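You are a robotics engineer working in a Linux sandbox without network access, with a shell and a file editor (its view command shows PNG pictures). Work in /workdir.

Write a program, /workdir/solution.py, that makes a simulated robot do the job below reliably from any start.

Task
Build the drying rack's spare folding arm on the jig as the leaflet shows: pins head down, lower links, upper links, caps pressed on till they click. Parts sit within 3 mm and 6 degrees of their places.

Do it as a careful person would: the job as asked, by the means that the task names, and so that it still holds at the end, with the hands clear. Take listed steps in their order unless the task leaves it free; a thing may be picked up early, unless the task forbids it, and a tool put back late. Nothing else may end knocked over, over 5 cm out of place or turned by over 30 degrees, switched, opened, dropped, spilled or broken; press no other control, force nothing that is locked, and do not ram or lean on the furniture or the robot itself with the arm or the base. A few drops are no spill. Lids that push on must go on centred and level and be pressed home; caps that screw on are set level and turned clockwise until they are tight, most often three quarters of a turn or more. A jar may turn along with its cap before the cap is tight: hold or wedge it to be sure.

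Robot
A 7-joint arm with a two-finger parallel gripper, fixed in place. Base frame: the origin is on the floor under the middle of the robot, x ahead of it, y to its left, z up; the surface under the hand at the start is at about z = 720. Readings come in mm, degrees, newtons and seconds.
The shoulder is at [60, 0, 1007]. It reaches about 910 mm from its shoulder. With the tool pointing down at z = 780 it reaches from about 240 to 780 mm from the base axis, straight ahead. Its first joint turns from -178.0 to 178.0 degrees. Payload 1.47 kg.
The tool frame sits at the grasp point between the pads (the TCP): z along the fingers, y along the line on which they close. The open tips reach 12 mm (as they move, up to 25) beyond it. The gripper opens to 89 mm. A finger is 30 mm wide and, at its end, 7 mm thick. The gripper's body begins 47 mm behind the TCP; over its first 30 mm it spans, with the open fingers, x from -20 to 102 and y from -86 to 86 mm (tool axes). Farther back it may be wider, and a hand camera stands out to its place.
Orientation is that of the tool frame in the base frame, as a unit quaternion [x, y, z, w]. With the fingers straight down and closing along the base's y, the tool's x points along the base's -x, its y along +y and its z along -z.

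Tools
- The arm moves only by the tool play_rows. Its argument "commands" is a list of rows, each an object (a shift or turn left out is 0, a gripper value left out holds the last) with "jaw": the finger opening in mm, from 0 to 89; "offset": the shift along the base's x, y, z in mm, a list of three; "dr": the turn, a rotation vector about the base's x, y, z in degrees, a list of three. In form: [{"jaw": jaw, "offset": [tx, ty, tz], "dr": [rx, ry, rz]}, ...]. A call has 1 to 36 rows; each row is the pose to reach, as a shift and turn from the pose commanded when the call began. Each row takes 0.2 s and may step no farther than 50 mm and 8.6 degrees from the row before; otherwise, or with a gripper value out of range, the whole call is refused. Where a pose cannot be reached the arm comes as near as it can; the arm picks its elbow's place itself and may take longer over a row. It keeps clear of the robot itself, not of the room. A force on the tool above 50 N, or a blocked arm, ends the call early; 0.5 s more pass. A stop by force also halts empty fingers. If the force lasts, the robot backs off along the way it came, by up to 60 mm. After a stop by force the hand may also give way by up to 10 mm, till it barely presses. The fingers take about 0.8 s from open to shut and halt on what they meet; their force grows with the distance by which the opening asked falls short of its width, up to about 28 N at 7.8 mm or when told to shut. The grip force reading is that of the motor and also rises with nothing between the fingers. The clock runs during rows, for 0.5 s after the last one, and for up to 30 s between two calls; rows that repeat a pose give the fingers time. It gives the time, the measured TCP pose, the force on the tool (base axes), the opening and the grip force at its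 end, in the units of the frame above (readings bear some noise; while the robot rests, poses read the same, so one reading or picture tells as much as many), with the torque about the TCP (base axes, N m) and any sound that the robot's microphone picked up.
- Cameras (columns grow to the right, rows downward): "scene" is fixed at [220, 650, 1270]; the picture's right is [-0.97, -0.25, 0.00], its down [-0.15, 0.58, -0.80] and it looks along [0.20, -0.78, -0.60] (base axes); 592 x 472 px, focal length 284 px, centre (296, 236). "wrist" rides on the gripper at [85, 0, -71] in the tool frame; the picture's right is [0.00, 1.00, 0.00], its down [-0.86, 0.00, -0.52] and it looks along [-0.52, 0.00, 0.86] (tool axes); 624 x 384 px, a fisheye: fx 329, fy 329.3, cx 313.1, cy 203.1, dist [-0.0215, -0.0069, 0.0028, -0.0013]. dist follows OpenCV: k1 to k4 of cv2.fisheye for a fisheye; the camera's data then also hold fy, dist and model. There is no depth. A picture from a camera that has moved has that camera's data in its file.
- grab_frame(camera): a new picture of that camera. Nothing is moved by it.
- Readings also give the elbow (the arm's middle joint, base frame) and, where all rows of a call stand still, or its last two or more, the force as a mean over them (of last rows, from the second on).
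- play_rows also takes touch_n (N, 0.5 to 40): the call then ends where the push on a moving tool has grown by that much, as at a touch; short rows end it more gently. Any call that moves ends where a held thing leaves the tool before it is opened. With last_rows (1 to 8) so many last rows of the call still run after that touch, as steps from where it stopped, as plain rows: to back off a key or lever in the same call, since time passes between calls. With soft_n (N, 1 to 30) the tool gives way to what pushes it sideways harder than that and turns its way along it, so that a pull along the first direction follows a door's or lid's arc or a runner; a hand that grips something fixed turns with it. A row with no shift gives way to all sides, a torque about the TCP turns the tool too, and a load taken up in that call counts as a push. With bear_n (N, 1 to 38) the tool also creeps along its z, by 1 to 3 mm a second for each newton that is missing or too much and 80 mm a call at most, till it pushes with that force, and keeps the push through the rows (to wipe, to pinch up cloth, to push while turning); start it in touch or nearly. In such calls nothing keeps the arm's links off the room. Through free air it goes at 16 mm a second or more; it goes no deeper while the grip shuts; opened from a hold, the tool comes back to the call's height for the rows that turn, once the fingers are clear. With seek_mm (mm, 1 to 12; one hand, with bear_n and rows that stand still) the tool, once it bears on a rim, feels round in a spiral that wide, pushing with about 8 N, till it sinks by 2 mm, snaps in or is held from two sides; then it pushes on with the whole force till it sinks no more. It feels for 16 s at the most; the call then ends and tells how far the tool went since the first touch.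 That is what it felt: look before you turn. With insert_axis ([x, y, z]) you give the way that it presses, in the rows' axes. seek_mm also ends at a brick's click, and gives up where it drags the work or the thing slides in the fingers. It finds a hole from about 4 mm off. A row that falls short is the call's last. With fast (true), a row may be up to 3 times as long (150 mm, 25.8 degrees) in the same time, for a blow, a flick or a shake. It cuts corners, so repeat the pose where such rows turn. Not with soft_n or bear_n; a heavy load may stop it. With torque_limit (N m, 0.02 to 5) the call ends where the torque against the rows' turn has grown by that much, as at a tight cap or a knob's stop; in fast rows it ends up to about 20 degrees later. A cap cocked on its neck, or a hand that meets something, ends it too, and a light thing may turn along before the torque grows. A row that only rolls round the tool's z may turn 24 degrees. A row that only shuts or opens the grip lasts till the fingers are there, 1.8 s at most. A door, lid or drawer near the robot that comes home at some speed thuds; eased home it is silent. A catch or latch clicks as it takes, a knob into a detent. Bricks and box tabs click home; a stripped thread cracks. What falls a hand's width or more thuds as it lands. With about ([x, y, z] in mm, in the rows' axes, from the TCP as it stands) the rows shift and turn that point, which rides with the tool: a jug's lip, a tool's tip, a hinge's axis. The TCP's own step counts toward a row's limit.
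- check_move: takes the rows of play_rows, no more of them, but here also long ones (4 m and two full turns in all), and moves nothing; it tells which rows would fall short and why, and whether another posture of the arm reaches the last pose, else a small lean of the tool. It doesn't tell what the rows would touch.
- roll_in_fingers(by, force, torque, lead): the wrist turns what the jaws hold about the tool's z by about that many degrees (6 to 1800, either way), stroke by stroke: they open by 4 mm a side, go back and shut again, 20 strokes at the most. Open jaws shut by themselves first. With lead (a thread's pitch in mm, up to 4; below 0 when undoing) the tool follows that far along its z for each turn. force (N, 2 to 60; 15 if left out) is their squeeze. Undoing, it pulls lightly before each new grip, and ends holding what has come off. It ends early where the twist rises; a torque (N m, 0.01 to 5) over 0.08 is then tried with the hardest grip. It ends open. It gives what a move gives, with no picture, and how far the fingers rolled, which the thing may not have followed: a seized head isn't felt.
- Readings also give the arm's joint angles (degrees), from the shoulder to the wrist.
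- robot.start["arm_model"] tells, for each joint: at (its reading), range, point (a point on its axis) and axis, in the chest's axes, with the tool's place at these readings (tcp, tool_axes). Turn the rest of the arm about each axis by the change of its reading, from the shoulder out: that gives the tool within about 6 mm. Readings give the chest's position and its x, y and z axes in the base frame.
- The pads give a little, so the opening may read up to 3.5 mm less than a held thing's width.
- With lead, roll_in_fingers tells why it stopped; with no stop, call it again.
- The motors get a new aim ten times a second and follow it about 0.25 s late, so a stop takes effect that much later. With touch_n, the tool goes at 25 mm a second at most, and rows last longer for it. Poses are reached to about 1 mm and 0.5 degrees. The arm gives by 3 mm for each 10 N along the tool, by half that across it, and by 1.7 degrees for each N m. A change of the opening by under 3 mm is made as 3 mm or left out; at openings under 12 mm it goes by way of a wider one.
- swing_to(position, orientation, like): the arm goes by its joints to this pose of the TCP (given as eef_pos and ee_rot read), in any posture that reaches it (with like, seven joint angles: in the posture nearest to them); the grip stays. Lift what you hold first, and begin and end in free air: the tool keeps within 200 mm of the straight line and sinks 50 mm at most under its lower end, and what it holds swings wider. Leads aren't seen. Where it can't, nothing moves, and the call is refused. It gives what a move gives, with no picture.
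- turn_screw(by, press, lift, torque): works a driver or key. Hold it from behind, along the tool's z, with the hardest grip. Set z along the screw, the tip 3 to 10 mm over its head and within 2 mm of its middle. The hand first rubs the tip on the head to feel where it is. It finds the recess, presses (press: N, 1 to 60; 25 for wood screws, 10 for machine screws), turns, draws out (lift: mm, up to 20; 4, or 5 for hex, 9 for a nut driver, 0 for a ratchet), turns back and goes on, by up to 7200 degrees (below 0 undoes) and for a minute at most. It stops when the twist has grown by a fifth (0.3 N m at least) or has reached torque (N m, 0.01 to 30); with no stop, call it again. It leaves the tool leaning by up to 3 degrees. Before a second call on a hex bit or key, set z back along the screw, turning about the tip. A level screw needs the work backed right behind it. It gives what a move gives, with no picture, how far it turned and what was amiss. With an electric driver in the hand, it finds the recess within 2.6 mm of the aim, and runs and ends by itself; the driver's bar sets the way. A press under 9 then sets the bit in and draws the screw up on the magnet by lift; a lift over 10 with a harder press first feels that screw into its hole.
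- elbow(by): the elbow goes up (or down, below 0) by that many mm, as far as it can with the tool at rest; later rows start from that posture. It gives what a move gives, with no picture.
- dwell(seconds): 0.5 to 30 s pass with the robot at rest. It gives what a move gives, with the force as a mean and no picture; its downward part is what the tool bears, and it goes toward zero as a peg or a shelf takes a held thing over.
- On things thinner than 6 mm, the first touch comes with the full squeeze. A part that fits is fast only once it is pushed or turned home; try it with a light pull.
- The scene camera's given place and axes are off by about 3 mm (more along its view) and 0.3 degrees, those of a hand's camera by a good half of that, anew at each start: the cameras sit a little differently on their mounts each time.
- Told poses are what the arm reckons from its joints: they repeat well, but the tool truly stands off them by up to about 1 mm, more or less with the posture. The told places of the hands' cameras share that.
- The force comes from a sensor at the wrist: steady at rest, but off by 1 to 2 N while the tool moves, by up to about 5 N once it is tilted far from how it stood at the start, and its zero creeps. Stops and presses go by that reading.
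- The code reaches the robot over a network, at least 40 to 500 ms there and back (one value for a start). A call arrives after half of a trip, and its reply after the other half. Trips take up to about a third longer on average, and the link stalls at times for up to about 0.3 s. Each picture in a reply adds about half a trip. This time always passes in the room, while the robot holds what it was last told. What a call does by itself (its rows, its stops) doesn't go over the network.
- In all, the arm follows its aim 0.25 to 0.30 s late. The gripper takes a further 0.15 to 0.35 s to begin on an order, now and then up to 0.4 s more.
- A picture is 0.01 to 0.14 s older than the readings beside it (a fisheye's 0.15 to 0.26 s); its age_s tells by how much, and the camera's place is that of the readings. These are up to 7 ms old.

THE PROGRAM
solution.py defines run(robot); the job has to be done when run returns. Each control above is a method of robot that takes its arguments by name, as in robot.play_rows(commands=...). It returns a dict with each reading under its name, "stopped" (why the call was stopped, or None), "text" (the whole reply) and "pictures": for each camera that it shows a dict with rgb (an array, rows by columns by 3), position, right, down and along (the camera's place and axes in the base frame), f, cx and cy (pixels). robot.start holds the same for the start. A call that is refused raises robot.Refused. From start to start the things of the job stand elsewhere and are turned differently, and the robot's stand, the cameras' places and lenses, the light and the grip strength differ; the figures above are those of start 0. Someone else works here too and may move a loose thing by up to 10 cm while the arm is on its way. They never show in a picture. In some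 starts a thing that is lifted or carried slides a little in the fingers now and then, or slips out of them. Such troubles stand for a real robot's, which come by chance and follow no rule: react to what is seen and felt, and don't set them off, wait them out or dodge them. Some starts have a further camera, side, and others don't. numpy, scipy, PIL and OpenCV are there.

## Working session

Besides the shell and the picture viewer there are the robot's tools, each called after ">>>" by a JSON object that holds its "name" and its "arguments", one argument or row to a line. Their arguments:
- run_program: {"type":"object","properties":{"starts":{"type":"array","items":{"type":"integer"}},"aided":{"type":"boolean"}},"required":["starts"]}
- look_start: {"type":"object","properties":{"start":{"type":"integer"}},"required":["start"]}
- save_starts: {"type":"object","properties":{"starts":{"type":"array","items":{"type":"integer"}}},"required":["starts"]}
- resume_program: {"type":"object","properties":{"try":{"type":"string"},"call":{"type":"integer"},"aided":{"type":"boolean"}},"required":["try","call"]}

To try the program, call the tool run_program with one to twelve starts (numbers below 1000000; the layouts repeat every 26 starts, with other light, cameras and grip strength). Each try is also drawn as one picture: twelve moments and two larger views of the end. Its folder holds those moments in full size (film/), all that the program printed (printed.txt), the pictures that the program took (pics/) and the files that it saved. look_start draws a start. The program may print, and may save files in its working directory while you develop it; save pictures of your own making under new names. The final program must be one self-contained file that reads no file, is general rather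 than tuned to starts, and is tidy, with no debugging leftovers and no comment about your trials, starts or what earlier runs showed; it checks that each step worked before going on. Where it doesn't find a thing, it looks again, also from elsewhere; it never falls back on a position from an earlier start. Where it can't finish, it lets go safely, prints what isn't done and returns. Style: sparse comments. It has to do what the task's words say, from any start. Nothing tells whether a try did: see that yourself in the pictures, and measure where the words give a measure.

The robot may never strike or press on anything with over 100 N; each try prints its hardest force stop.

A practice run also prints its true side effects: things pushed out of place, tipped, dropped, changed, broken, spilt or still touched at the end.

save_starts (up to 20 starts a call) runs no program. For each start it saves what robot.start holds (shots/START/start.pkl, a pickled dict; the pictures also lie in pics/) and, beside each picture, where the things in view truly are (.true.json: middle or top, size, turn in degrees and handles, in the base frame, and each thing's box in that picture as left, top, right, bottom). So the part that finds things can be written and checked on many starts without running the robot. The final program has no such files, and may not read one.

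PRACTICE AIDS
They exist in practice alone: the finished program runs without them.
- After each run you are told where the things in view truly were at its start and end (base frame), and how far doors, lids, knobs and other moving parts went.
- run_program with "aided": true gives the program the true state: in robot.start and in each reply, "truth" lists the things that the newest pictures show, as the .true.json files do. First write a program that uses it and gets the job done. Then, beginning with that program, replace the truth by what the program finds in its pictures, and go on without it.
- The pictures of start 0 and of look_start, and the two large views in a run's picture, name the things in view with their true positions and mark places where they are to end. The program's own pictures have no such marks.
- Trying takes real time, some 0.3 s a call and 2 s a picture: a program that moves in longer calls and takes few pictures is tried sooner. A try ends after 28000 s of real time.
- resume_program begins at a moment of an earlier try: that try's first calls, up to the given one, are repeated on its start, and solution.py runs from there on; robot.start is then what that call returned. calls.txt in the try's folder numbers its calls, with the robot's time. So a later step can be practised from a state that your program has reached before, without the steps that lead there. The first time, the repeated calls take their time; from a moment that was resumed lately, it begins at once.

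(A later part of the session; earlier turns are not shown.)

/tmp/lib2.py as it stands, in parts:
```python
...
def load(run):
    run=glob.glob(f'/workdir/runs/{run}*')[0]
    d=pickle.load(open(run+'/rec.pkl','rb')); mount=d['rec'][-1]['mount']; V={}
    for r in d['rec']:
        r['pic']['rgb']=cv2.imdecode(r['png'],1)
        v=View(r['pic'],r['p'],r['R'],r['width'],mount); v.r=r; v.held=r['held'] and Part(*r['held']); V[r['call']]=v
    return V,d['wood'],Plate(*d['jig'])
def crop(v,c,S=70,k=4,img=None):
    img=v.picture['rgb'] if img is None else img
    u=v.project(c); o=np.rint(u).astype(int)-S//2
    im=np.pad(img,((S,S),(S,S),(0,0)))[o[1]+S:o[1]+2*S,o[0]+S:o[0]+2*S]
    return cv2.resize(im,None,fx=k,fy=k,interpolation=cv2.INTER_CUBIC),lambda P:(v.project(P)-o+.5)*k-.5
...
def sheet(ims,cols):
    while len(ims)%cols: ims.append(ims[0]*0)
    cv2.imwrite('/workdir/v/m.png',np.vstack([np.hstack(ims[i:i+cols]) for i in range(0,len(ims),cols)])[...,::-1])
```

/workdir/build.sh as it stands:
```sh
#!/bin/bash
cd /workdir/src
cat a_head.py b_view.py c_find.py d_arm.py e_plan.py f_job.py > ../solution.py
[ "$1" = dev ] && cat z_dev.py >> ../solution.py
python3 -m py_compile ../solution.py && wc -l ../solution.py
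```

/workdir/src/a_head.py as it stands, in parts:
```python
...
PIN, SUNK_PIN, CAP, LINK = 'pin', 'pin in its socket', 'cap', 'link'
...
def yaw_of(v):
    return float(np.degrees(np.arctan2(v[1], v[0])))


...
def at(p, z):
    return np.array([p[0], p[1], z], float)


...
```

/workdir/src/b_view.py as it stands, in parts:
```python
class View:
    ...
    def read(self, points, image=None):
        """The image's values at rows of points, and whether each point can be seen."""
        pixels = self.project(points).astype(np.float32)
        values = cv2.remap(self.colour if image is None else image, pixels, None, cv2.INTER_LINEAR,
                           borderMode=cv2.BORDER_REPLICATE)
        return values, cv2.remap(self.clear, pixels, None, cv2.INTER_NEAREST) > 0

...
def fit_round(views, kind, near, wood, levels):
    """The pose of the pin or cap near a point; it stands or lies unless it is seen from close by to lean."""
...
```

```bash
cd /workdir && cat src/f_job.py src/z_dev.py
```

```text
def seats():
    """The steps in order: name, the part as it must end up on the jig, its pinned end and how far it slides on."""
    for n, socket in enumerate(SOCKETS, 1):
        yield f'pin {n}', Part(PIN, socket + (13 - SOCKET_DEPTH) * UP, UP), 1, SOCKET_DEPTH
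    for layer, name, pairs in ((1, 'lower', ((1, 0), (2, 3))), (2, 'upper', ((1, 3), (2, 0)))):
        for n, (middle, end) in enumerate(pairs, 1):
            towards = unit(SOCKETS[end] - SOCKETS[middle])
            pinned_end = int(np.sign(towards[1]))
            link = Part(LINK, SOCKETS[middle] + layer * LINK_THICK * UP, pinned_end * towards)
            yield f'{name} link {n}', link, pinned_end, 25 - layer * LINK_THICK
    for n, socket in enumerate(SOCKETS, 1):
        yield f'cap {n}', Part(CAP, socket + 18 * UP, UP), 1, 9.


class Job:
    def __init__(self, robot):
        self.arm, self.mount, self.scene, self.held = Arm(robot), np.zeros(6), None, None
        self.steps, self.silent, self.surveys = list(seats()), [], 0

    # Moving about

    def hand_points(self, opening):
        return np.concatenate([finger_points(opening), BODY] + ([self.held.hull(-UP)] if self.held else []))

    def room(self, poses):
        points = self.hand_points(max(self.arm.width, self.arm.jaw))
        points = np.array([position + points @ rotation.T for position, rotation in poses])
        return np.minimum(self.scene.clearance(points), points[..., 2].min(1) - TABLE)

    def can_hover(self, position, rotation):
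        return self.arm.posture(position, rotation) is not None and self.room([(position, rotation)])[0] > 10

    def swing(self, position, rotation):
        """Goes to a pose through free air, by a detour if need be."""
        arm, ends = self.arm, [self.arm.aim, (position, rotation)]
        for up, back in ((0, 0), (50, 0), (50, 80), (130, 60), (130, 160)):
            stops = [(p + up * UP - back * unit(at(p, 0)) * (apart(p, (0, 0)) > 520), r) for p, r in ends if up]
            legs = [(*pose, arm.posture(*pose)) for pose in stops + ends[1:]]
            if any(leg[2] is None for leg in legs):
                continue
            postures = [arm.joints] + [leg[2] for leg in legs]
            room = self.room([arm.forward(q)[:2] for a, b in zip(postures, postures[1:])
                              for q in np.linspace(a, b, int(abs(b - a).max() / 4) + 4)])
            if room.min() >= min(10, room[0] - 1, room[-1] - 1):
                for leg in legs:
                    arm.swing(*leg)
                return
        raise Blocked('there is no free way for the arm')

    def look(self, jaw=None):
        view = self.arm.look(self.mount, jaw)
        if self.held:
            self.check_hold(view)
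            view.hide(self.held.moved(view.rotation, view.tcp).hull())
        return view

    def look_from(self, point, rotation, jaw=None):
        self.swing(point, rotation)
        return self.look(jaw)

    def side_view(self, point, yaw):
        """A hover pose that looks at a point from the side opposite to yaw, or as near to that as there is room."""
        lean = reach_lean(self.arm, point)
        for height, offset in product((HOVER, HOVER + 50, HOVER + 110), (150, 120, 90, 60, 30, 0)):
            for side in sorted((yaw + offset, yaw - offset), key=lambda side: abs(wrap(side - yaw_of(point)))):
                if self.can_hover(at(point, height), lean @ hand(side)):
                    return at(point, height), lean @ hand(side)
        raise Blocked('there is no room to look at a part')

    # Finding things

    def overview(self):
        """Pictures of the whole table, from other places each time."""
        if self.surveys >= 9:
            raise Trouble('a part or the jig is nowhere to be seen')
        far, near = ([(-400, -135, 135, 400), (350, 0, -350)], [(-520, -260, 0, 260, 520), (480, 170, -170, -480)],
                     [(-460, -200, 70, 330), (420, 90, -90, -420)])[self.surveys % 3]
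        poses = ([(at((563 - max(abs(y) - 400, 0) / 2, y), 946), hand(y / 25, 31)) for y in far]
                 + [(at((428, y), 966), hand(y / 25, 10)) for y in near])
        self.surveys += 1
        arm, views = self.arm, []
        arm.grip(0)
        if self.scene and arm.position[2] < 940:
            self.swing(at((428, np.clip(arm.position[1], -400, 400)), 966), hand(0))
        for pose in poses:
            arm.swing(*pose, arm.posture(*pose))
            views.append(self.look())
        return views

    def jig_views(self, jig):
        poses = [(at(jig.centre, 850), hand(yaw)) for yaw in (90, 0, -90, -160)]
        return [self.look_from(*pose) for pose in poses if self.can_hover(*pose)]

    def first_survey(self):
        jig = None
        while jig is None:
            views = self.overview()
            jig = find_jig(views)
        self.scene = scene = Scene(wood_colour(views), jig)
        scene.tall = tall_things(views, scene.wood, scene.grid, scene.plates)
        self.arm.grip(89)
        above = self.jig_views(jig)
        for _ in range(2):
            scene.jig = calibrate(views + above, scene.jig)
        scene.update(views)

    def survey(self):
        scene, views = self.scene, self.overview()
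        jig = scene.sight_jig(nearest_views(views, scene.jig.centre, 3)) or find_jig(views)
        if jig and scene.has_moved(jig):
            scene.jig = jig
            scene.jig = scene.sight_jig(self.jig_views(jig)) or jig
        scene.update(views)

    def choose(self, kind, pinned_end):
        """The next part to go for: one that lies on the jig, else the easiest of a kind."""
        scene = self.scene
        strays = [part for part in scene.loose if scene.plates[0].distance(part.centre) == 0 and len(part.missed) < 3]
        while not strays and not any(part.kind == kind and len(part.missed) < 5 for part in scene.loose):
            self.survey()

        def effort(part):
            grasp = plan_grasp(scene, self.arm, part, pinned_end, 0.)
            return 40 * len(part.missed) + (grasp.cost if grasp else 100) + .03 * apart(part.centre, self.arm.position)
        return min(strays or [part for part in scene.loose if part.kind == kind], key=effort)

    def inspect(self, part, pinned_end):
        """Measures a part from two sides, the last look being from right above the grasp; returns that grasp."""
        scene, arm, views, yaw = self.scene, self.arm, [], yaw_of(part.centre)
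        for _ in range(8):
            grasp = plan_grasp(scene, arm, part, pinned_end, yaw)
            yaw = grasp.yaw if grasp else arm.yaw
            above = grasp and apart(grasp.position, arm.position) < 15 and abs(wrap(grasp.yaw - arm.yaw)) < 12
            if len(views) > 3 or len(views) > 1 and (above or not grasp):
                return grasp
            if grasp and views:
                pose = at(grasp.position, HOVER), grasp.rotation
            else:
                pose = self.side_view(part.centre, yaw)
            views.append(self.look_from(*pose, jaw=60))
            found = scene.follow(views[-1], part, 135)
            if found is None:
                break
            if apart(found.centre, part.centre) > 8:
                views = views[-1:] if apart(found.centre, part.centre) < 25 else []
            if len(views) > 1:
                found = scene.measure(views[-3:], found)
                if found.score < FIT[part.kind]:
                    scene.marks.append(found.centre)
                    break
                for board in scene.boards:
                    if board.distance(part.centre) < 40:
                        refit(board, views, BOARD_OUTLINE)
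            part.centre, part.axis, part.score = found.centre, found.axis, found.score
        scene.loose.remove(part)
        return None

    # Taking and setting down

    def take(self, part, grasp):
        arm, height = self.arm, grasp.position[2]
        arm.jaw = float(grasp.opening)
        if apart(grasp.position, arm.position) > 30 or abs(wrap(grasp.yaw - arm.yaw)) > 20:
            self.swing(at(grasp.position, HOVER), grasp.rotation)
        arm.move(at(grasp.position, HOVER - 10), grasp.rotation, rest=3)
        short = arm.lower(height, part.hull()[:, 2].max() + PAD_REACH + 4)
        if short < 2.5:
            arm.grip(0)
            if arm.width > 4:
                self.held, arm.held_width = in_hand(arm, part, grasp.pinch), arm.width
                self.scene.loose.remove(part)
            else:
                arm.grip(grasp.opening)
        if not self.held:
            part.missed.append(grasp)
        arm.rise(HOVER)

    def free_spot(self, tilt):
        """A pose for setting the held part down on the open table in front of the jig."""
        scene, held = self.scene, self.held
        wish = scene.jig.centre - [170, 0, 0]
        spots = sorted(box_points(np.arange(330, 461, 26), np.arange(-330, 331, 30), [TABLE]),
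                       key=lambda spot: abs(spot[0] - wish[0]) + .3 * abs(spot[1] - wish[1]))
        for margin, spot in product((45, 20), spots):
            if scene.clearance(np.vstack([spot, circle(spot, 15, 8)[:, :3]])) < margin:
                continue
            for yaw in sorted((90, -90, 120, -120), key=lambda yaw: abs(yaw) + .1 * abs(wrap(yaw - self.arm.yaw))):
                rotation = hand(yaw, tilt)
                position = spot - rotation @ held.centre
                position[2] = TABLE - (held.hull(-UP) @ rotation[2]).min()
                points = position + self.hand_points(40) @ rotation.T
                if scene.clearance(points) > 12 and self.arm.posture(position, rotation) is not None \
                        and self.can_hover(at(position, HOVER), rotation):
                    return position, rotation
        raise Trouble('there is no room to set a part down')

    def set_aside(self):
        """Sets the held part down in the open, turned towards upright."""
        arm = self.arm
        position, rotation = self.free_spot(righting_tilt(self.held))
        self.swing(at(position, HOVER), rotation)
        arm.lower(position[2] - 5, position[2] + 12, 3.)
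        self.scene.loose.append(self.release(18))

    def release(self, gap):
        """Lets go and rises; returns the part as it was left."""
        part, self.held = self.held.moved(self.arm.rotation, self.arm.position), None
        self.arm.grip(self.arm.width + gap, 5)
        self.arm.rise(HOVER)
        return part

    def fetch(self, kind, pinned_end):
        """One go at taking a part, or what is in its way; returns whether it is held ready to be built in."""
        part = self.choose(kind, pinned_end)
        try:
            grasp = self.inspect(part, pinned_end)
            if grasp is None and part in self.scene.loose:
                part.missed.append(None)
                near = [other for other in self.scene.loose
                        if other is not part and other.kind != LINK and apart(other.centre, part.centre) < 70]
                if near:
                    part = min(near, key=lambda other: apart(other.centre, part.centre))
                    grasp = self.inspect(part, pinned_end)
            if grasp:
                self.take(part, grasp)
        except Blocked:
            part.missed.append(None)
            raise
        return self.held and part.kind == kind and grasp.ready and abs(self.arm.width - GRIP_WIDTH[kind]) < 2

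    # Building in

    def pose_for(self, seat):
        """The tool's pose with the held part on its seat."""
        target, held = self.scene.placed(seat), self.held
        if held.kind == LINK:
            yaws = [yaw_of(target.axis * np.sign(held.axis[0]))]
            tilt = np.degrees(np.arctan(held.axis[2] / held.axis[0]))
        else:
            yaws, tilt = (0, -45, 45, -90, 90), np.degrees(np.arctan2(held.axis[0], -held.axis[2]))
        for rotation in (hand(yaw, tilt) for yaw in yaws):
            position = target.centre - rotation @ held.centre
            if self.can_hover(at(position, HOVER), rotation):
                return position, rotation
        raise Blocked('there is no room over the jig')

    def check_hold(self, view):
        """Allows for a link having slid in the fingers."""
        known = self.held.moved(view.rotation, view.tcp)
        if known.kind == LINK:
            link = fit_link([view], known.centre, yaw_of(known.axis), (4, 4, 3, 1, 4), (3, .6))
            if link.score > .6 and (np.linalg.norm(link.centre - known.centre) > 2.5 or angle(link.axis, known.axis) > 4):
                held = link.moved(view.rotation.T, -view.rotation.T @ view.tcp)
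                self.held.centre, self.held.axis = held.centre * [1, 0, 1], unit(held.axis * [1, 0, 1])

    def line_up(self, seat):
        """Hovers with the held part over its seat, checking grip and jig; returns the height at which it is home."""
        scene = self.scene
        position, rotation = self.pose_for(seat)
        jig = scene.sight_jig([self.look_from(at(position, HOVER), rotation)])
        if jig is None or scene.has_moved(jig):
            jig = scene.sight_jig(self.jig_views(jig or scene.jig))
            if jig is None:
                self.survey()
            scene.jig = jig or scene.jig
            position, rotation = self.pose_for(seat)
            self.look_from(at(position, HOVER), rotation)
        position, rotation = self.pose_for(seat)
        self.arm.move(at(position, HOVER - 5), rotation, rest=2)
        return position[2]

    def install(self, seat, depth):
        """Lowers the held part onto its seat, feeling for it if need be; returns whether it went on."""
        arm, clicks = self.arm, self.arm.clicks
        for _ in range(3):
            home = self.line_up(seat)
            if arm.lower(home - 3, home + depth + 5, 3.5) > 2 + ENGAGED[seat.kind]:
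                arm.seek()
            if arm.position[2] < home + ENGAGED[seat.kind] or arm.clicks > clicks:
                if seat.kind == CAP and arm.clicks == clicks:
                    arm.push(HELD_FORCE)
                return True
            arm.rise(HOVER)
        return False

    def press_home(self, cap):
        """Presses on a cap with the shut fingertips; returns whether it clicked."""
        arm, clicks, top = self.arm, self.arm.clicks, cap.centre[2] + 7 + PAD_REACH
        self.swing(at(cap.centre, HOVER), hand(0))
        arm.grip(0)
        arm.lower(top - 4, top + 10)
        arm.push(FULL_FORCE)
        arm.rise(HOVER)
        return arm.clicks > clicks

    def verify(self, seat):
        """Looks whether a part sits on its seat."""
        scene, views = self.scene, [self.look(60)]
        if seat.kind != LINK or not scene.sits(views, seat):
            with suppress(Blocked):
                views.append(self.look_from(*self.side_view(scene.placed(seat).centre, self.arm.yaw)))
        return scene.sits(views, seat)

    def attempt(self, name, seat, pinned_end, depth):
        """One go at a step; returns whether the step is done."""
        arm, clicks = self.arm, self.arm.clicks
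        try:
            if self.held:
                self.set_aside()
            if not self.fetch(seat.kind, pinned_end) or not self.install(seat, depth):
                return False
            part = self.release(10)
        except Blocked:
            return False
        except Dropped:
            part, self.held = self.held.moved(arm.rotation, arm.position), None
            part.centre[2] = BOARD_TOP + 7
            arm.rise(HOVER)
        target = self.scene.placed(seat)
        if part.kind == seat.kind and apart(part.centre, target.centre) < 15:
            if seat.kind == CAP and arm.clicks > clicks:
                return True
            if self.verify(seat):
                if seat.kind == CAP and not self.press_home(target):
                    self.silent.append(name)
                return True
        self.scene.loose.append(part)
        return False

    def build(self):
        self.first_survey()
        while self.steps:
            if not any(self.attempt(*self.steps[0]) for _ in range(25)):
                raise Trouble('too many tries have failed')
            self.scene.built.append(self.steps.pop(0)[1])

    def withdraw(self):
        """Puts down whatever is held and takes the hand away."""
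        arm = self.arm
        with suppress(Trouble, Dropped):
            if self.held:
                self.set_aside()
        if arm.held_width:
            arm.held_width = None
            arm.lower(TABLE + PAD_REACH, HOVER)
            self.release(18)
        arm.rise(900)


def run(robot):
    job = Job(robot)
    try:
        job.build()
    except Trouble as trouble:
        print(f'Not done: {", ".join(step[0] for step in job.steps)} ({trouble}).')
    if job.silent:
        print(f'Pressed on, but no click was heard: {", ".join(job.silent)}.')
    job.withdraw()


# ---- development logging
import pickle, time, traceback, functools
np.set_printoptions(precision=1, suppress=True, linewidth=200)
LOG, REC, T0 = [], [], time.time()
NAMES = {'pivot pin': PIN, 'pin cap': CAP, 'flat link': LINK}
STATE = {'truth': None, 'calls': 0, 'pic': 0}
def log(*a, loud=False):
    line = '%d ' % STATE['calls'] + ' '.join(x if isinstance(x, str) else '%.2f' % x if isinstance(x, float) else str(x) for x in a)
    LOG.append(line)
    if loud: print(line)
def show(p):
    if p is None: return 'None'
    s = '%s %s t%.0f y%.0f s%.2f' % (p.kind, p.centre, p.tilt, yaw_of(p.axis), p.score)
    T = [t for t in STATE['truth'] or [] if NAMES.get(t['name']) == p.kind]
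    if T:
        t = min(T, key=lambda t: apart(t['centre'], p.centre)); s += ' (err %s T%s)' % (p.centre - t['centre'] - (2.5 * UP if p.kind == LINK else 0), t.get('tilt'))
    return s
def spy(cls, name, after):
    f = getattr(cls, name)
    @functools.wraps(f)
    def g(*a, **k):
        r = f(*a, **k); after(r, *a, **k); return r
    setattr(cls, name, g)
_note = Arm.note
def note(self, reply, aim=None):
    STATE['reply'] = reply; STATE['peak'] = max(STATE.get('peak', 0.), float(reply['ft_force'][2]))
    if reply['stopped'] and not any(w in reply['stopped'] for w in ('as much as was asked', 'it sank')): log('STOP', reply['stopped'][:150], np.array(reply['eef_pos']), loud=True)
    if reply.get('heard') not in (None, 'snap'): log('HEARD', reply['heard'], loud=True)
    try: return _note(self, reply, aim)
    except Dropped:
        log('DROPPED at', np.array(reply['eef_pos']), loud=True); raise
Arm.note = note
def looked(v, arm, *a, **k):
    v.call = STATE['calls']
    REC.append(dict(call=v.call, pic=v.picture, p=v.tcp, R=v.rotation, width=arm.width, truth=STATE['truth'], mount=v.mount.copy(), held=None if not STATE['job'].held else (STATE['job'].held.kind, STATE['job'].held.centre.copy(), STATE['job'].held.axis.copy())))
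spy(Arm, 'look', looked)
spy(Arm, 'lower', lambda r, arm, h, *a: log('  lower', h, 'short', float(r), 'F', np.array(STATE['reply']['ft_force'])))
spy(Arm, 'seek', lambda r, arm: log('  seek', arm.position, arm.force, STATE['reply'].get('the tool went since the first touch'), STATE['reply'].get('heard'), str(STATE['reply']['stopped'])[:45]))
spy(Arm, 'push', lambda r, arm, f: log('  push', arm.position, 'clicks', arm.clicks, 'peak', STATE.pop('peak', 0.)))
spy(Arm, 'swing', lambda r, arm, p, R, q, *a: abs(arm.joints - q).max() > 12 and log('  posture', q, arm.joints))
def surveyed(r, job):
    log('survey', job.surveys, 'jig', job.scene.jig.centre, job.scene.jig.yaw, 'mount', job.mount, [b.centre[:2] for b in job.scene.boards], loud=job.surveys > 1)
    for p in job.scene.loose: log('   ', show(p))
spy(Job, 'survey', surveyed)
spy(Job, 'first_survey', surveyed)
def sighted(j, scene, views):
    log('  jig', 'None' if j is None else '%s %.1f' % ((j.centre - scene.jig.centre)[:2], j.yaw - scene.jig.yaw), len(views), loud=j is None or scene.has_moved(j))
spy(Scene, 'sight_jig', sighted)
_check = Job.check_hold
def check(job, view):
    before = job.held.moved(view.rotation, view.tcp); _check(job, view); after = job.held.moved(view.rotation, view.tcp)
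    T = [t for t in STATE['truth'] or [] if NAMES.get(t['name']) == before.kind and t['centre'][2] > 780]
    if T:
        e = [view.rotation.T @ (np.array(T[0]['centre']) + 2.5 * UP * (p.kind == LINK) - p.centre) for p in (before, after)]
        log('  held', before.kind, 'true-prior', e[0], 'after', e[1], 'tilt', T[0]['tilt'], loud=abs(e[0]).max() > 2.2 or T[0]['tilt'] > 3)
    if np.linalg.norm(before.centre - after.centre) > 0: log('  SLID', view.rotation.T @ (after.centre - before.centre), angle(before.axis, after.axis), loud=True)
Job.check_hold = check
spy(Job, 'press_home', lambda r, job, cap: log('  press_home', r, loud=True))
spy(Job, 'inspect', lambda g, job, part, e: log('inspect', show(part), 'GONE' if part not in job.scene.loose else 'NOGRASP' if g is None else 'cost %.0f/%.0f yaw %.0f z %.1f open %d %s' % (g.cost, g.pinch.cost, g.yaw, g.position[2], g.opening, 'ready' * g.ready + 'tilted' * bool(g.pinch.tilt)), loud=g is None))
spy(Job, 'take', lambda r, job, part, g: log('  take', part.kind, job.arm.width, job.held and job.held.centre, loud=not job.held))
_blocked = Blocked.__init__
Blocked.__init__ = lambda self, *a: (log('BLOCKED', *a, loud=True), _blocked(self, *a))[1]
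spy(Job, 'free_spot', lambda r, job, tilt: log('  aside', job.held.kind, 'tilt', tilt, r[0]))
spy(Job, 'install', lambda r, job, seat, d: log('  install', seat.kind, r, loud=not r))
spy(Job, 'verify', lambda r, job, seat, *a: log('  verify', seat.kind, r, loud=not r))
def run(robot, _run=run):
    _init = Job.__init__
    class Proxy:
        start, Refused = robot.start, robot.Refused
        def __getattr__(self, name):
            def call(**k):
                try: r = getattr(robot, name)(**k)
                except robot.Refused as e: log('REFUSED', name, str(e)[:40], STATE['job'].arm.joints, np.array(k.get('like', 0))); raise
                STATE['calls'] += 1
                if 'truth' in r and name == 'grab_frame': STATE['truth'] = r['truth']
                return r
            return call
    def init(self, robot): STATE['job'] = self; _init(self, robot)
    Job.__init__ = init
    try: _run(Proxy())
    except Exception: print(traceback.format_exc()[-900:])
    job = STATE['job']
    print('calls', STATE['calls'], 'robot s', STATE['reply']['time_s'], 'real s %.0f' % (time.time() - T0), 'asides', sum('aside' in l for l in LOG))
    open('log.txt', 'w').write('\n'.join(LOG) + '\n')
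    for r in REC: r['png'] = cv2.imencode('.png', r['pic']['rgb'])[1]; r['pic'] = {k: v for k, v in r['pic'].items() if k != 'rgb'}
    pickle.dump(dict(rec=REC, wood=job.scene and job.scene.wood, jig=job.scene and (job.scene.jig.centre, job.scene.jig.yaw)), open('rec.pkl', 'wb'))
```

```bash
cd /workdir && ./build.sh dev
```

```text
1426 ../solution.py
```

>>> {"name": "run_program", "arguments": {
  "starts": [21,15,16,6],
  "aided": true
}}

```text
start 21: the program ran to its end; ended at 1028 s after 566 calls; force stops 0; side effects: none; picture: runs/022_start21/film.png
truly, at the start (base frame, mm): pivot pin middle [636.0, 135.0, 726.0], turned -133.0 degrees; pivot pin middle [642.0, 402.0, 726.0], turned 4.0 degrees; pivot pin middle [574.0, -317.0, 742.0], turned 150.0 degrees; pivot pin middle [528.0, -244.0, 742.0], turned 21.0 degrees; flat link middle [628.0, 265.0, 743.0], turned -90.0 degrees; flat link middle [628.0, -325.0, 743.0], turned -90.0 degrees; flat link middle [683.0, 265.0, 743.0], turned -90.0 degrees; flat link middle [683.0, -325.0, 743.0], turned -90.0 degrees; pin cap middle [726.0, 232.0, 729.0], turned -105.0 degrees; pin cap middle [518.0, 392.0, 727.0], turned 166.0 degrees; pin cap middle [452.0, -323.0, 727.0], turned 69.0 degrees; pin cap middle [454.0, -394.0, 727.0], turned 51.0 degrees; link jig middle [588.0, -30.0, 736.0], turned -90.0 degrees; blue parts board middle [608.0, -325.0, 730.0], turned -90.0 degrees
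truly, at the end (base frame, mm): flat link middle [589.0, -90.0, 754.0], turned -48.0 degrees; flat link middle [588.0, 30.0, 754.0], turned -48.0 degrees; flat link middle [589.0, -90.0, 759.0], turned -132.0 degrees; flat link middle [588.0, 30.0, 759.0], turned -132.0 degrees; pin cap middle [588.0, -90.0, 770.0], turned -67.0 degrees; pin cap middle [534.0, -30.0, 770.0], turned -114.0 degrees; pin cap middle [643.0, -30.0, 770.0], turned 109.0 degrees; pin cap middle [588.0, 30.0, 770.0], turned 88.0 degrees; link jig middle [588.0, -30.0, 736.0], turned -90.0 degrees; green parts board middle [608.0, 265.0, 730.0], turned -90.0 degrees; blue parts board middle [608.0, -325.0, 730.0], turned -90.0 degrees
380   press_home True
418   held cap true-prior [ 1.8  0.3 -2.9] after [ 1.8  0.3 -2.9] tilt 87
427   held cap true-prior [ 1.8  0.7 -2.9] after [ 1.8  0.7 -2.9] tilt 91
436   held cap true-prior [ 1.7  0.2 -3.5] after [ 1.7  0.2 -3.5] tilt 95
442   install cap False
516   press_home True
564   press_home True
calls 566 robot s 1028.5 real s 1500 asides 7

start 15: the program ran to its end; ended at 932 s after 495 calls; force stops 0; side effects: none; picture: runs/022_start15/film.png
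truly, at the start (base frame, mm): pivot pin middle [450.0, 191.0, 733.0], turned -35.0 degrees; pivot pin middle [640.0, 78.0, 726.0], turned -18.0 degrees; pivot pin middle [497.0, -439.0, 742.0], turned 143.0 degrees; pivot pin middle [610.0, -254.0, 733.0], turned -88.0 degrees; flat link middle [578.0, 215.0, 743.0], turned -90.0 degrees; flat link middle [570.0, -399.0, 743.0], turned -86.0 degrees; flat link middle [633.0, 215.0, 743.0], turned -90.0 degrees; flat link middle [625.0, -395.0, 743.0], turned -86.0 degrees; pin cap middle [570.0, 89.0, 729.0], turned 173.0 degrees; pin cap middle [452.0, 344.0, 727.0], turned 0.0 degrees; pin cap middle [453.0, -404.0, 736.0], turned -152.0 degrees; pin cap middle [527.0, -381.0, 736.0], turned 102.0 degrees; link jig middle [538.0, -80.0, 736.0], turned -90.0 degrees; green parts board middle [558.0, 215.0, 730.0], turned -90.0 degrees
truly, at the end (base frame, mm): flat link middle [538.0, -20.0, 754.0], turned -47.0 degrees; flat link middle [538.0, -20.0, 759.0], turned -132.0 degrees; flat link middle [538.0, -141.0, 754.0], turned -48.0 degrees; flat link middle [538.0, -140.0, 759.0], turned -132.0 degrees; pin cap middle [483.0, -80.0, 770.0], turned -152.0 degrees; pin cap middle [538.0, -140.0, 770.0], turned -113.0 degrees; pin cap middle [538.0, -20.0, 770.0], turned -115.0 degrees; pin cap middle [593.0, -80.0, 770.0], turned 105.0 degrees; link jig middle [538.0, -80.0, 736.0], turned -90.0 degrees; green parts board middle [558.0, 215.0, 730.0], turned -90.0 degrees; blue parts board middle [550.0, -401.0, 730.0], turned -86.0 degrees
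364   take cap 35.50 None
397   held cap true-prior [ 1.2 -0.5 -2.4] after [ 1.2 -0.5 -2.4] tilt 86
406   held cap true-prior [ 0.9 -1.2 -2.9] after [ 0.9 -1.2 -2.9] tilt 83
415   held cap true-prior [ 0.8 -1.2 -3.4] after [ 0.8 -1.2 -3.4] tilt 94
421   install cap False
493   press_home True
calls 495 robot s 932.0 real s 1346 asides 5

start 16: the program ran to its end; ended at 731 s after 439 calls; force stops 0; side effects: none; picture: runs/022_start16/film.png
truly, at the start (base frame, mm): pivot pin middle [521.0, 249.0, 742.0], turned -135.0 degrees; pivot pin middle [585.0, 394.0, 742.0], turned -6.0 degrees; pivot pin middle [503.0, -429.0, 742.0], turned 124.0 degrees; pivot pin middle [569.0, -230.0, 742.0], turned 88.0 degrees; flat link middle [627.0, 294.0, 743.0], turned -85.0 degrees; flat link middle [610.0, -337.0, 743.0], turned -88.0 degrees; flat link middle [682.0, 300.0, 743.0], turned -85.0 degrees; flat link middle [665.0, -335.0, 743.0], turned -88.0 degrees; pin cap middle [517.0, 393.0, 736.0], turned 21.0 degrees; pin cap middle [589.0, 168.0, 729.0], turned 0.0 degrees; pin cap middle [571.0, -307.0, 736.0], turned 118.0 degrees; pin cap middle [541.0, -367.0, 736.0], turned 30.0 degrees; link jig middle [588.0, -30.0, 736.0], turned -90.0 degrees
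truly, at the end (base frame, mm): flat link middle [588.0, -90.0, 754.0], turned -48.0 degrees; flat link middle [589.0, 30.0, 754.0], turned -48.0 degrees; flat link middle [589.0, -90.0, 759.0], turned -133.0 degrees; flat link middle [588.0, 30.0, 759.0], turned -132.0 degrees; pin cap middle [589.0, -90.0, 770.0], turned -23.0 degrees; pin cap middle [534.0, -30.0, 770.0], turned -27.0 degrees; pin cap middle [643.0, -30.0, 770.0], turned 112.0 degrees; pin cap middle [589.0, 30.0, 770.0], turned 62.0 degrees; link jig middle [588.0, -30.0, 736.0], turned -90.0 degrees; blue parts board middle [590.0, -338.0, 730.0], turned -88.0 degrees; green parts board middle [607.0, 293.0, 730.0], turned -85.0 degrees
104   take pin 26.10 None
298   press_home True
370   press_home True
437   press_home True
calls 439 robot s 731.3 real s 1056 asides 1

start 6: the program ran to its end; ended at 682 s after 409 calls; force stops 0; side effects: none; picture: runs/022_start6/film.png
truly, at the start (base frame, mm): pivot pin middle [509.0, 227.0, 742.0], turned 0.0 degrees; pivot pin middle [547.0, 297.0, 742.0], turned -96.0 degrees; pivot pin middle [589.0, -518.0, 726.0], turned -15.0 degrees; pivot pin middle [623.0, -252.0, 733.0], turned 164.0 degrees; flat link middle [628.0, 215.0, 743.0], turned -90.0 degrees; flat link middle [628.0, -375.0, 743.0], turned -90.0 degrees; flat link middle [683.0, 215.0, 743.0], turned -90.0 degrees; flat link middle [683.0, -375.0, 743.0], turned -90.0 degrees; pin cap middle [578.0, 257.0, 736.0], turned 61.0 degrees; pin cap middle [587.0, 343.0, 727.0], turned 112.0 degrees; pin cap middle [404.0, -408.0, 727.0], turned 135.0 degrees; pin cap middle [495.0, -377.0, 727.0], turned -145.0 degrees; blue t-shirt middle [639.0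, 513.0, 752.0], its own corners (two of the hem, then the upper outer ends) [[643.0, 434.0, 721.0], [635.0, 506.0, 721.0], [737.0, 562.0, 721.0], [562.0, 458.0, 721.0]], the middle of its top edge [661.0, 597.0, 725.0], 20% lying open
truly, at the end (base frame, mm): flat link middle [588.0, -140.0, 754.0], turned -47.0 degrees; flat link middle [589.0, -20.0, 754.0], turned -47.0 degrees; flat link middle [588.0, -20.0, 759.0], turned -132.0 degrees; flat link middle [588.0, -140.0, 759.0], turned -133.0 degrees; pin cap middle [589.0, -20.0, 770.0], turned 39.0 degrees; pin cap middle [533.0, -80.0, 770.0], turned -158.0 degrees; pin cap middle [643.0, -80.0, 770.0], turned -169.0 degrees; pin cap middle [588.0, -140.0, 770.0], turned -145.0 degrees; link jig middle [588.0, -80.0, 736.0], turned -90.0 degrees; blue parts board middle [608.0, -375.0, 730.0], turned -90.0 degrees; green parts board middle [608.0, 215.0, 730.0], turned -90.0 degrees
226   SLID [-1.8 -0.   1.8] 4.12
305   press_home True
378   press_home True
calls 409 robot s 682.4 real s 1019 asides 1
```

```bash
cd /workdir && cat lib2.py && grep -n "cap" runs/022_start21/log.txt | cut -c1-200 | tail -50; echo; grep -n "cap" runs/022_start15/log.txt | cut -c1-200 | tail -40
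```

```text
import pickle,glob,sys,time,types
exec(''.join(open('/workdir/src/'+n).read() for n in ('a_head.py','b_view.py','c_find.py','d_arm.py','e_plan.py','f_job.py')))
np.set_printoptions(precision=1,suppress=True,linewidth=200)
def load(run):
    run=glob.glob(f'/workdir/runs/{run}*')[0]
    d=pickle.load(open(run+'/rec.pkl','rb')); mount=d['rec'][-1]['mount']; V={}
    for r in d['rec']:
        r['pic']['rgb']=cv2.imdecode(r['png'],1)
        v=View(r['pic'],r['p'],r['R'],r['width'],mount); v.r=r; v.held=r['held'] and Part(*r['held']); V[r['call']]=v
    return V,d['wood'],Plate(*d['jig'])
def crop(v,c,S=70,k=4,img=None):
    img=v.picture['rgb'] if img is None else img
    u=v.project(c); o=np.rint(u).astype(int)-S//2
    im=np.pad(img,((S,S),(S,S),(0,0)))[o[1]+S:o[1]+2*S,o[0]+S:o[0]+2*S]
    return cv2.resize(im,None,fx=k,fy=k,interpolation=cv2.INTER_CUBIC),lambda P:(v.project(P)-o+.5)*k-.5
def draw(im,pr,v,p,col):
    if p.kind==LINK:
        side=unit(np.cross(UP,p.axis)); pts=p.centre+LINK_OUTLINE[:,:1]*p.axis+LINK_OUTLINE[:,1:2]*side
    else:
        pts,n,w=round_outline(p.kind,p.centre[None],p.axis[None],v.eye); pts=pts[0][w[0]>0]
    for q in pr(pts): cv2.circle(im,tuple(int(round(a)) for a in q),1,col,-1)
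def sheet(ims,cols):
    while len(ims)%cols: ims.append(ims[0]*0)
    cv2.imwrite('/workdir/v/m.png',np.vstack([np.hstack(ims[i:i+cols]) for i in range(0,len(ims),cols)])[...,::-1])
10:37     cap [ 449.5 -324.1  727. ] t0 y0 s0.40 (err [ -68.5 -716.1    0. ] T0)
11:37     cap [725.8 233.9 727. ] t0 y0 s0.38 (err [ 207.8 -158.1    0. ] T0)
12:37     cap [ 451.4 -395.8  727. ] t0 y0 s0.38 (err [ -66.6 -787.8    0. ] T0)
13:37     cap [516.8 389.6 732.3] t0 y0 s0.34 (err [-1.2 -2.4  5.3] T0)
98:313 inspect cap [ 451.1 -322.8  727. ] t0 y0 s0.51 (err [-0.9  0.2  0. ] T0) cost 0/0 yaw 320 z 748.0 open 34 ready
100:319   take cap 18.80 [-0.2  0.  20.7]
101:322   held cap true-prior [ 0.2  0.5 -0.3] after [ 0.2  0.5 -0.3] tilt 0
105:331   install cap True
106:340 inspect cap [ 453. -394.  727.] t0 y0 s0.52 (err [-1.  0.  0.] T0) cost 0/0 yaw 320 z 748.0 open 34 ready
108:346   take cap 18.80 [-0.2  0.  21.6]
109:349   held cap true-prior [ 0.4 -0.3 -0.5] after [ 0.4 -0.3 -0.5] tilt 0
113:359   install cap True
114:367   verify cap True
118:388 inspect cap [723.7 232.3 729.4] t90 y177 s0.41 (err [-2.3  0.3  0.4] T86) cost 28/25 yaw 177 z 746.9 open 34 
120:394   take cap 18.80 [ 6.4 -0.  17.3]
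121:394   aside cap tilt 0.00 [408.  -36.4 746.7]
123:409 inspect cap [407.2 -29.6 727. ] t0 y0 s0.34 (err [-0.8  1.4 -2. ] T86) cost 0/0 yaw 270 z 748.0 open 34 ready
125:415   take cap 18.80 [ 0.2  0.  21.1]
126:418   held cap true-prior [ 1.8  0.3 -2.9] after [ 1.8  0.3 -2.9] tilt 87
130:427   held cap true-prior [ 1.8  0.7 -2.9] after [ 1.8  0.7 -2.9] tilt 91
134:436   held cap true-prior [ 1.7  0.2 -3.5] after [ 1.7  0.2 -3.5] tilt 95
138:442   install cap False
139:442   aside cap tilt 0.00 [408.  -30.2 748.1]
141:457 inspect cap [407.9 -31.7 729.4] t90 y93 s0.35 (err [-1.1 -0.7  0.4] T86) cost 0/0 yaw 93 z 746.9 open 34 
143:463   take cap 18.80 [-11.2   0.   17.3]
144:463   aside cap tilt 70.00 [408.  -42.4 746.2]
146:477 inspect cap [408.3 -32.5 727. ] t0 y0 s0.47 (err [-0.7  0.5  0. ] T0) cost 0/0 yaw 0 z 748.0 open 34 ready
148:483   take cap 18.80 [-0.3  0.  21.1]
149:486   held cap true-prior [ 0.3  0.5 -0. ] after [ 0.3  0.5 -0. ] tilt 0
153:495   install cap True
154:503   verify cap True
158:525 inspect cap [517.3 391.5 727. ] t0 y0 s0.53 (err [-0.7 -0.5  0. ] T0) cost 6/0 yaw 280 z 748.0 open 34 ready
160:531   take cap 18.80 [ 9.8 -0.  21.5]
161:534   held cap true-prior [ 0.3  0.3 -0.1] after [ 0.3  0.3 -0.1] tilt 0
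165:543   install cap True
166:551   verify cap True

10:37     cap [ 526.6 -382.   736. ] t0 y0 s0.66 (err [-0.4 -1.   0. ] T0)
11:37     cap [ 453.3 -404.8  736. ] t0 y0 s0.60 (err [ 0.3 -0.8  0. ] T0)
12:37     cap [452.6 343.2 727. ] t0 y0 s0.50 (err [ 0.6 -0.8  0. ] T0)
13:37     cap [571.6  89.2 732.7] t0 y0 s0.43 (err [1.6 0.2 3.7] T86)
90:281 inspect cap [ 527.1 -382.1  736. ] t0 y0 s0.65 (err [ 0.1 -1.1  0. ] T0) cost 0/0 yaw 0 z 757.0 open 34 ready
92:287   take cap 18.80 [-0.3  0.  21.2]
93:290   held cap true-prior [-0.8 -0.9  0. ] after [-0.8 -0.9  0. ] tilt 0
97:298   install cap True
98:307 inspect cap [ 453.4 -404.8  736. ] t0 y0 s0.61 (err [ 0.4 -0.8  0. ] T0) cost 0/0 yaw 320 z 757.0 open 34 ready
100:313   take cap 18.80 [ 0.5  0.  20.7]
101:316   held cap true-prior [-0.5 -0.7 -0.7] after [-0.5 -0.7 -0.7] tilt 0
105:323   install cap True
106:332 inspect cap [453.5 343.8 727. ] t0 y0 s0.52 (err [ 1.5 -0.2  0. ] T0) cost 0/0 yaw 120 z 748.0 open 34 ready
108:338   take cap 18.80 [ 0.1  0.  21.3]
109:341   held cap true-prior [-0.  -1.2 -0.6] after [-0.  -1.2 -0.6] tilt 0
113:350   install cap True
114:359 inspect cap [571.8  89.9 729.4] t90 y-97 s0.44 (err [1.8 0.9 0.4] T86) cost 53/44 yaw 83 z 753.2 open 36 tilted
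116:364   take cap 35.50 None
117:370 inspect cap [571.9  90.4 729.4] t90 y-98 s0.41 (err [1.9 1.4 0.4] T86) cost 54/44 yaw -98 z 753.2 open 36 tilted
119:376   take cap 18.40 [-12.1  -0.   22. ]
120:376   aside cap tilt 45.00 [382.  -83.  753.5]
122:388 inspect cap [382.2 -90.  727. ] t0 y0 s0.31 (err [ 1.2  1.  -2. ] T86) cost 0/0 yaw 270 z 748.0 open 34 ready
124:394   take cap 18.80 [-0.1  0.  21.4]
125:397   held cap true-prior [ 1.2 -0.5 -2.4] after [ 1.2 -0.5 -2.4] tilt 86
129:406   held cap true-prior [ 0.9 -1.2 -2.9] after [ 0.9 -1.2 -2.9] tilt 83
133:415   held cap true-prior [ 0.8 -1.2 -3.4] after [ 0.8 -1.2 -3.4] tilt 94
137:421   install cap False
138:421   aside cap tilt 0.00 [382.  -90.1 748.4]
140:436 inspect cap [382.2 -87.6 729.4] t90 y-88 s0.35 (err [1.2 0.4 0.4] T86) cost 0/0 yaw -88 z 746.9 open 34 
142:442   take cap 18.80 [-10.7  -0.   17.1]
143:442   aside cap tilt 70.00 [382.  -77.6 745.7]
145:454 inspect cap [382.1 -88.8 727. ] t0 y0 s0.48 (err [ 1.1 -0.8  0. ] T0) cost 0/0 yaw 350 z 748.0 open 34 ready
147:460   take cap 18.80 [ 0.3  0.  20.6]
148:463   held cap true-prior [-0.5 -0.9 -0.1] after [-0.5 -0.9 -0.1] tilt 0
152:472   install cap True
153:480   verify cap True
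```

View /workdir/runs/022_start21/film.png

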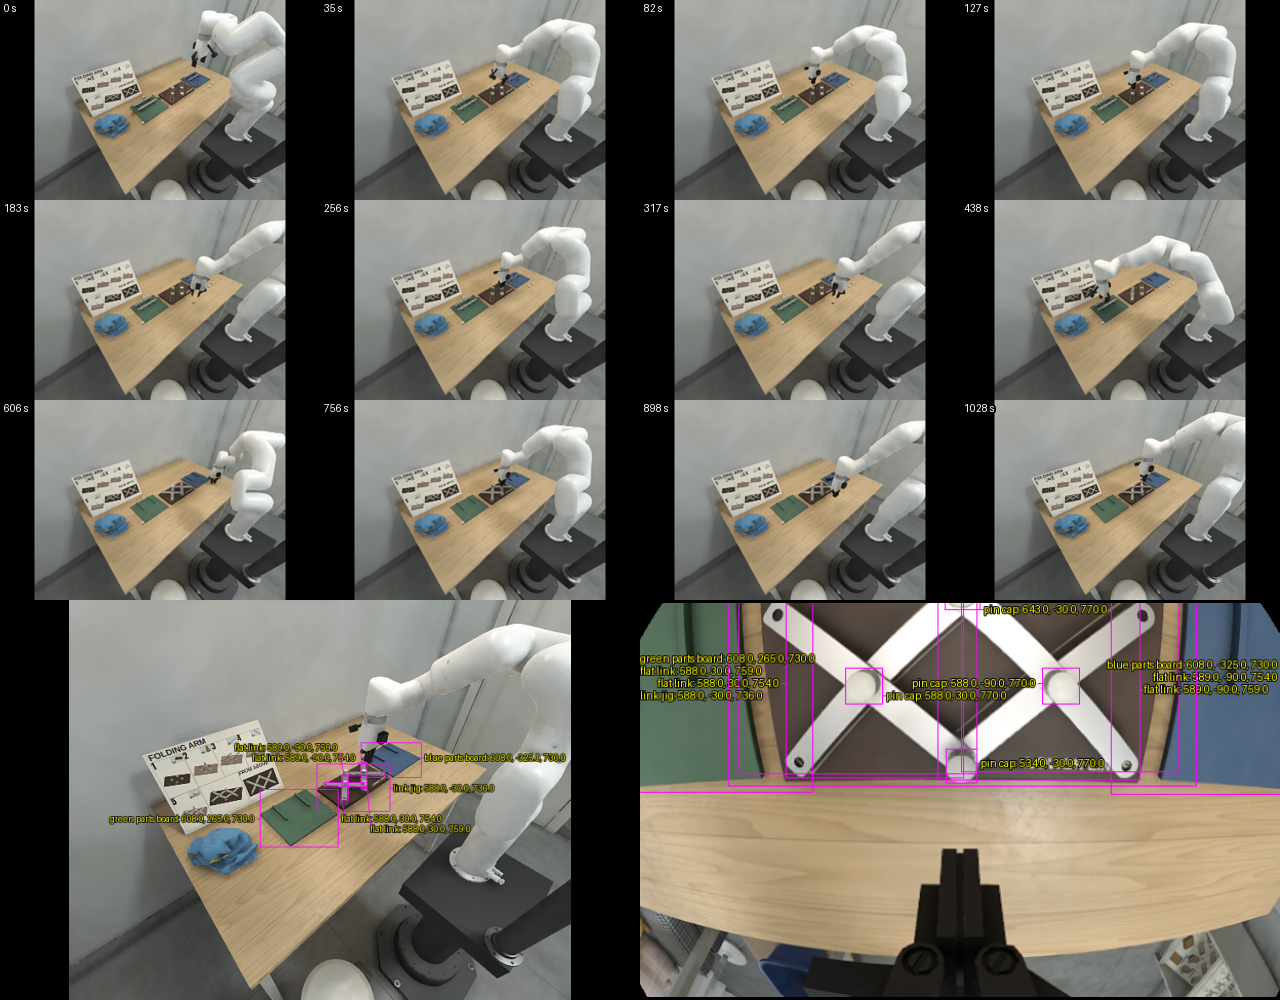

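```bash
cd /workdir && export OMP_NUM_THREADS=1 && cat > /tmp/t20.py <<'E'
exec(open('/workdir/lib2.py').read())
ims=[]
for run,calls,near in (('022_start21',(395,410),(408,-31)),('022_start21',(443,458),(408,-31)),('022_start21',(464,478),(408,-32)),('022_start15',(377,389),(382,-90)),('022_start15',(422,437),(382,-88)),('022_start15',(444,455),(382,-88))):
    V,wood,jig=load(run)
    vs=[v for c,v in V.items() if calls[0]<=c<=calls[1]]
    print(run,[c for c in V if calls[0]<=c<=calls[1]],[round(yaw_of(v.eye-at(near,727))) for v in vs])
    p=fit_round(vs,CAP,at(near,727),wood,[720.])
    print(p.centre,p.tilt,yaw_of(p.axis),p.score)
    for v in (vs+vs)[:3]:
        im,pr=crop(v,at(near,727),S=64,k=4); im=im.copy(); ims.append(im)
sheet(ims,6)
E
python3 /tmp/t20.py
```

```text
022_start21 [403, 406, 409] [-60, 90, -94]
[407.3 -29.9 729.2] 0.0 0.0 0.3431954809241753
022_start21 [451, 454, 457] [-151, 0, 93]
[407.9 -31.6 730. ] 90.0 92.78607540417245 0.3492067001084686
022_start21 [474, 477] [-152, 1]
[408.4 -32.5 726.2] 0.0 0.0 0.4694022679029629
022_start15 [385, 388] [60, -89]
[382.4 -90.1 729.1] 0.0 0.0 0.29760490734188827
022_start15 [430, 433, 436] [-158, -11, -91]
[382.3 -87.7 729.8] 90.00000000000001 -88.45106139801364 0.34577012587291056
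022_start15 [451, 454] [-158, -11]
[382.2 -88.6 726. ] 0.0 0.0 0.48339118627031774
```

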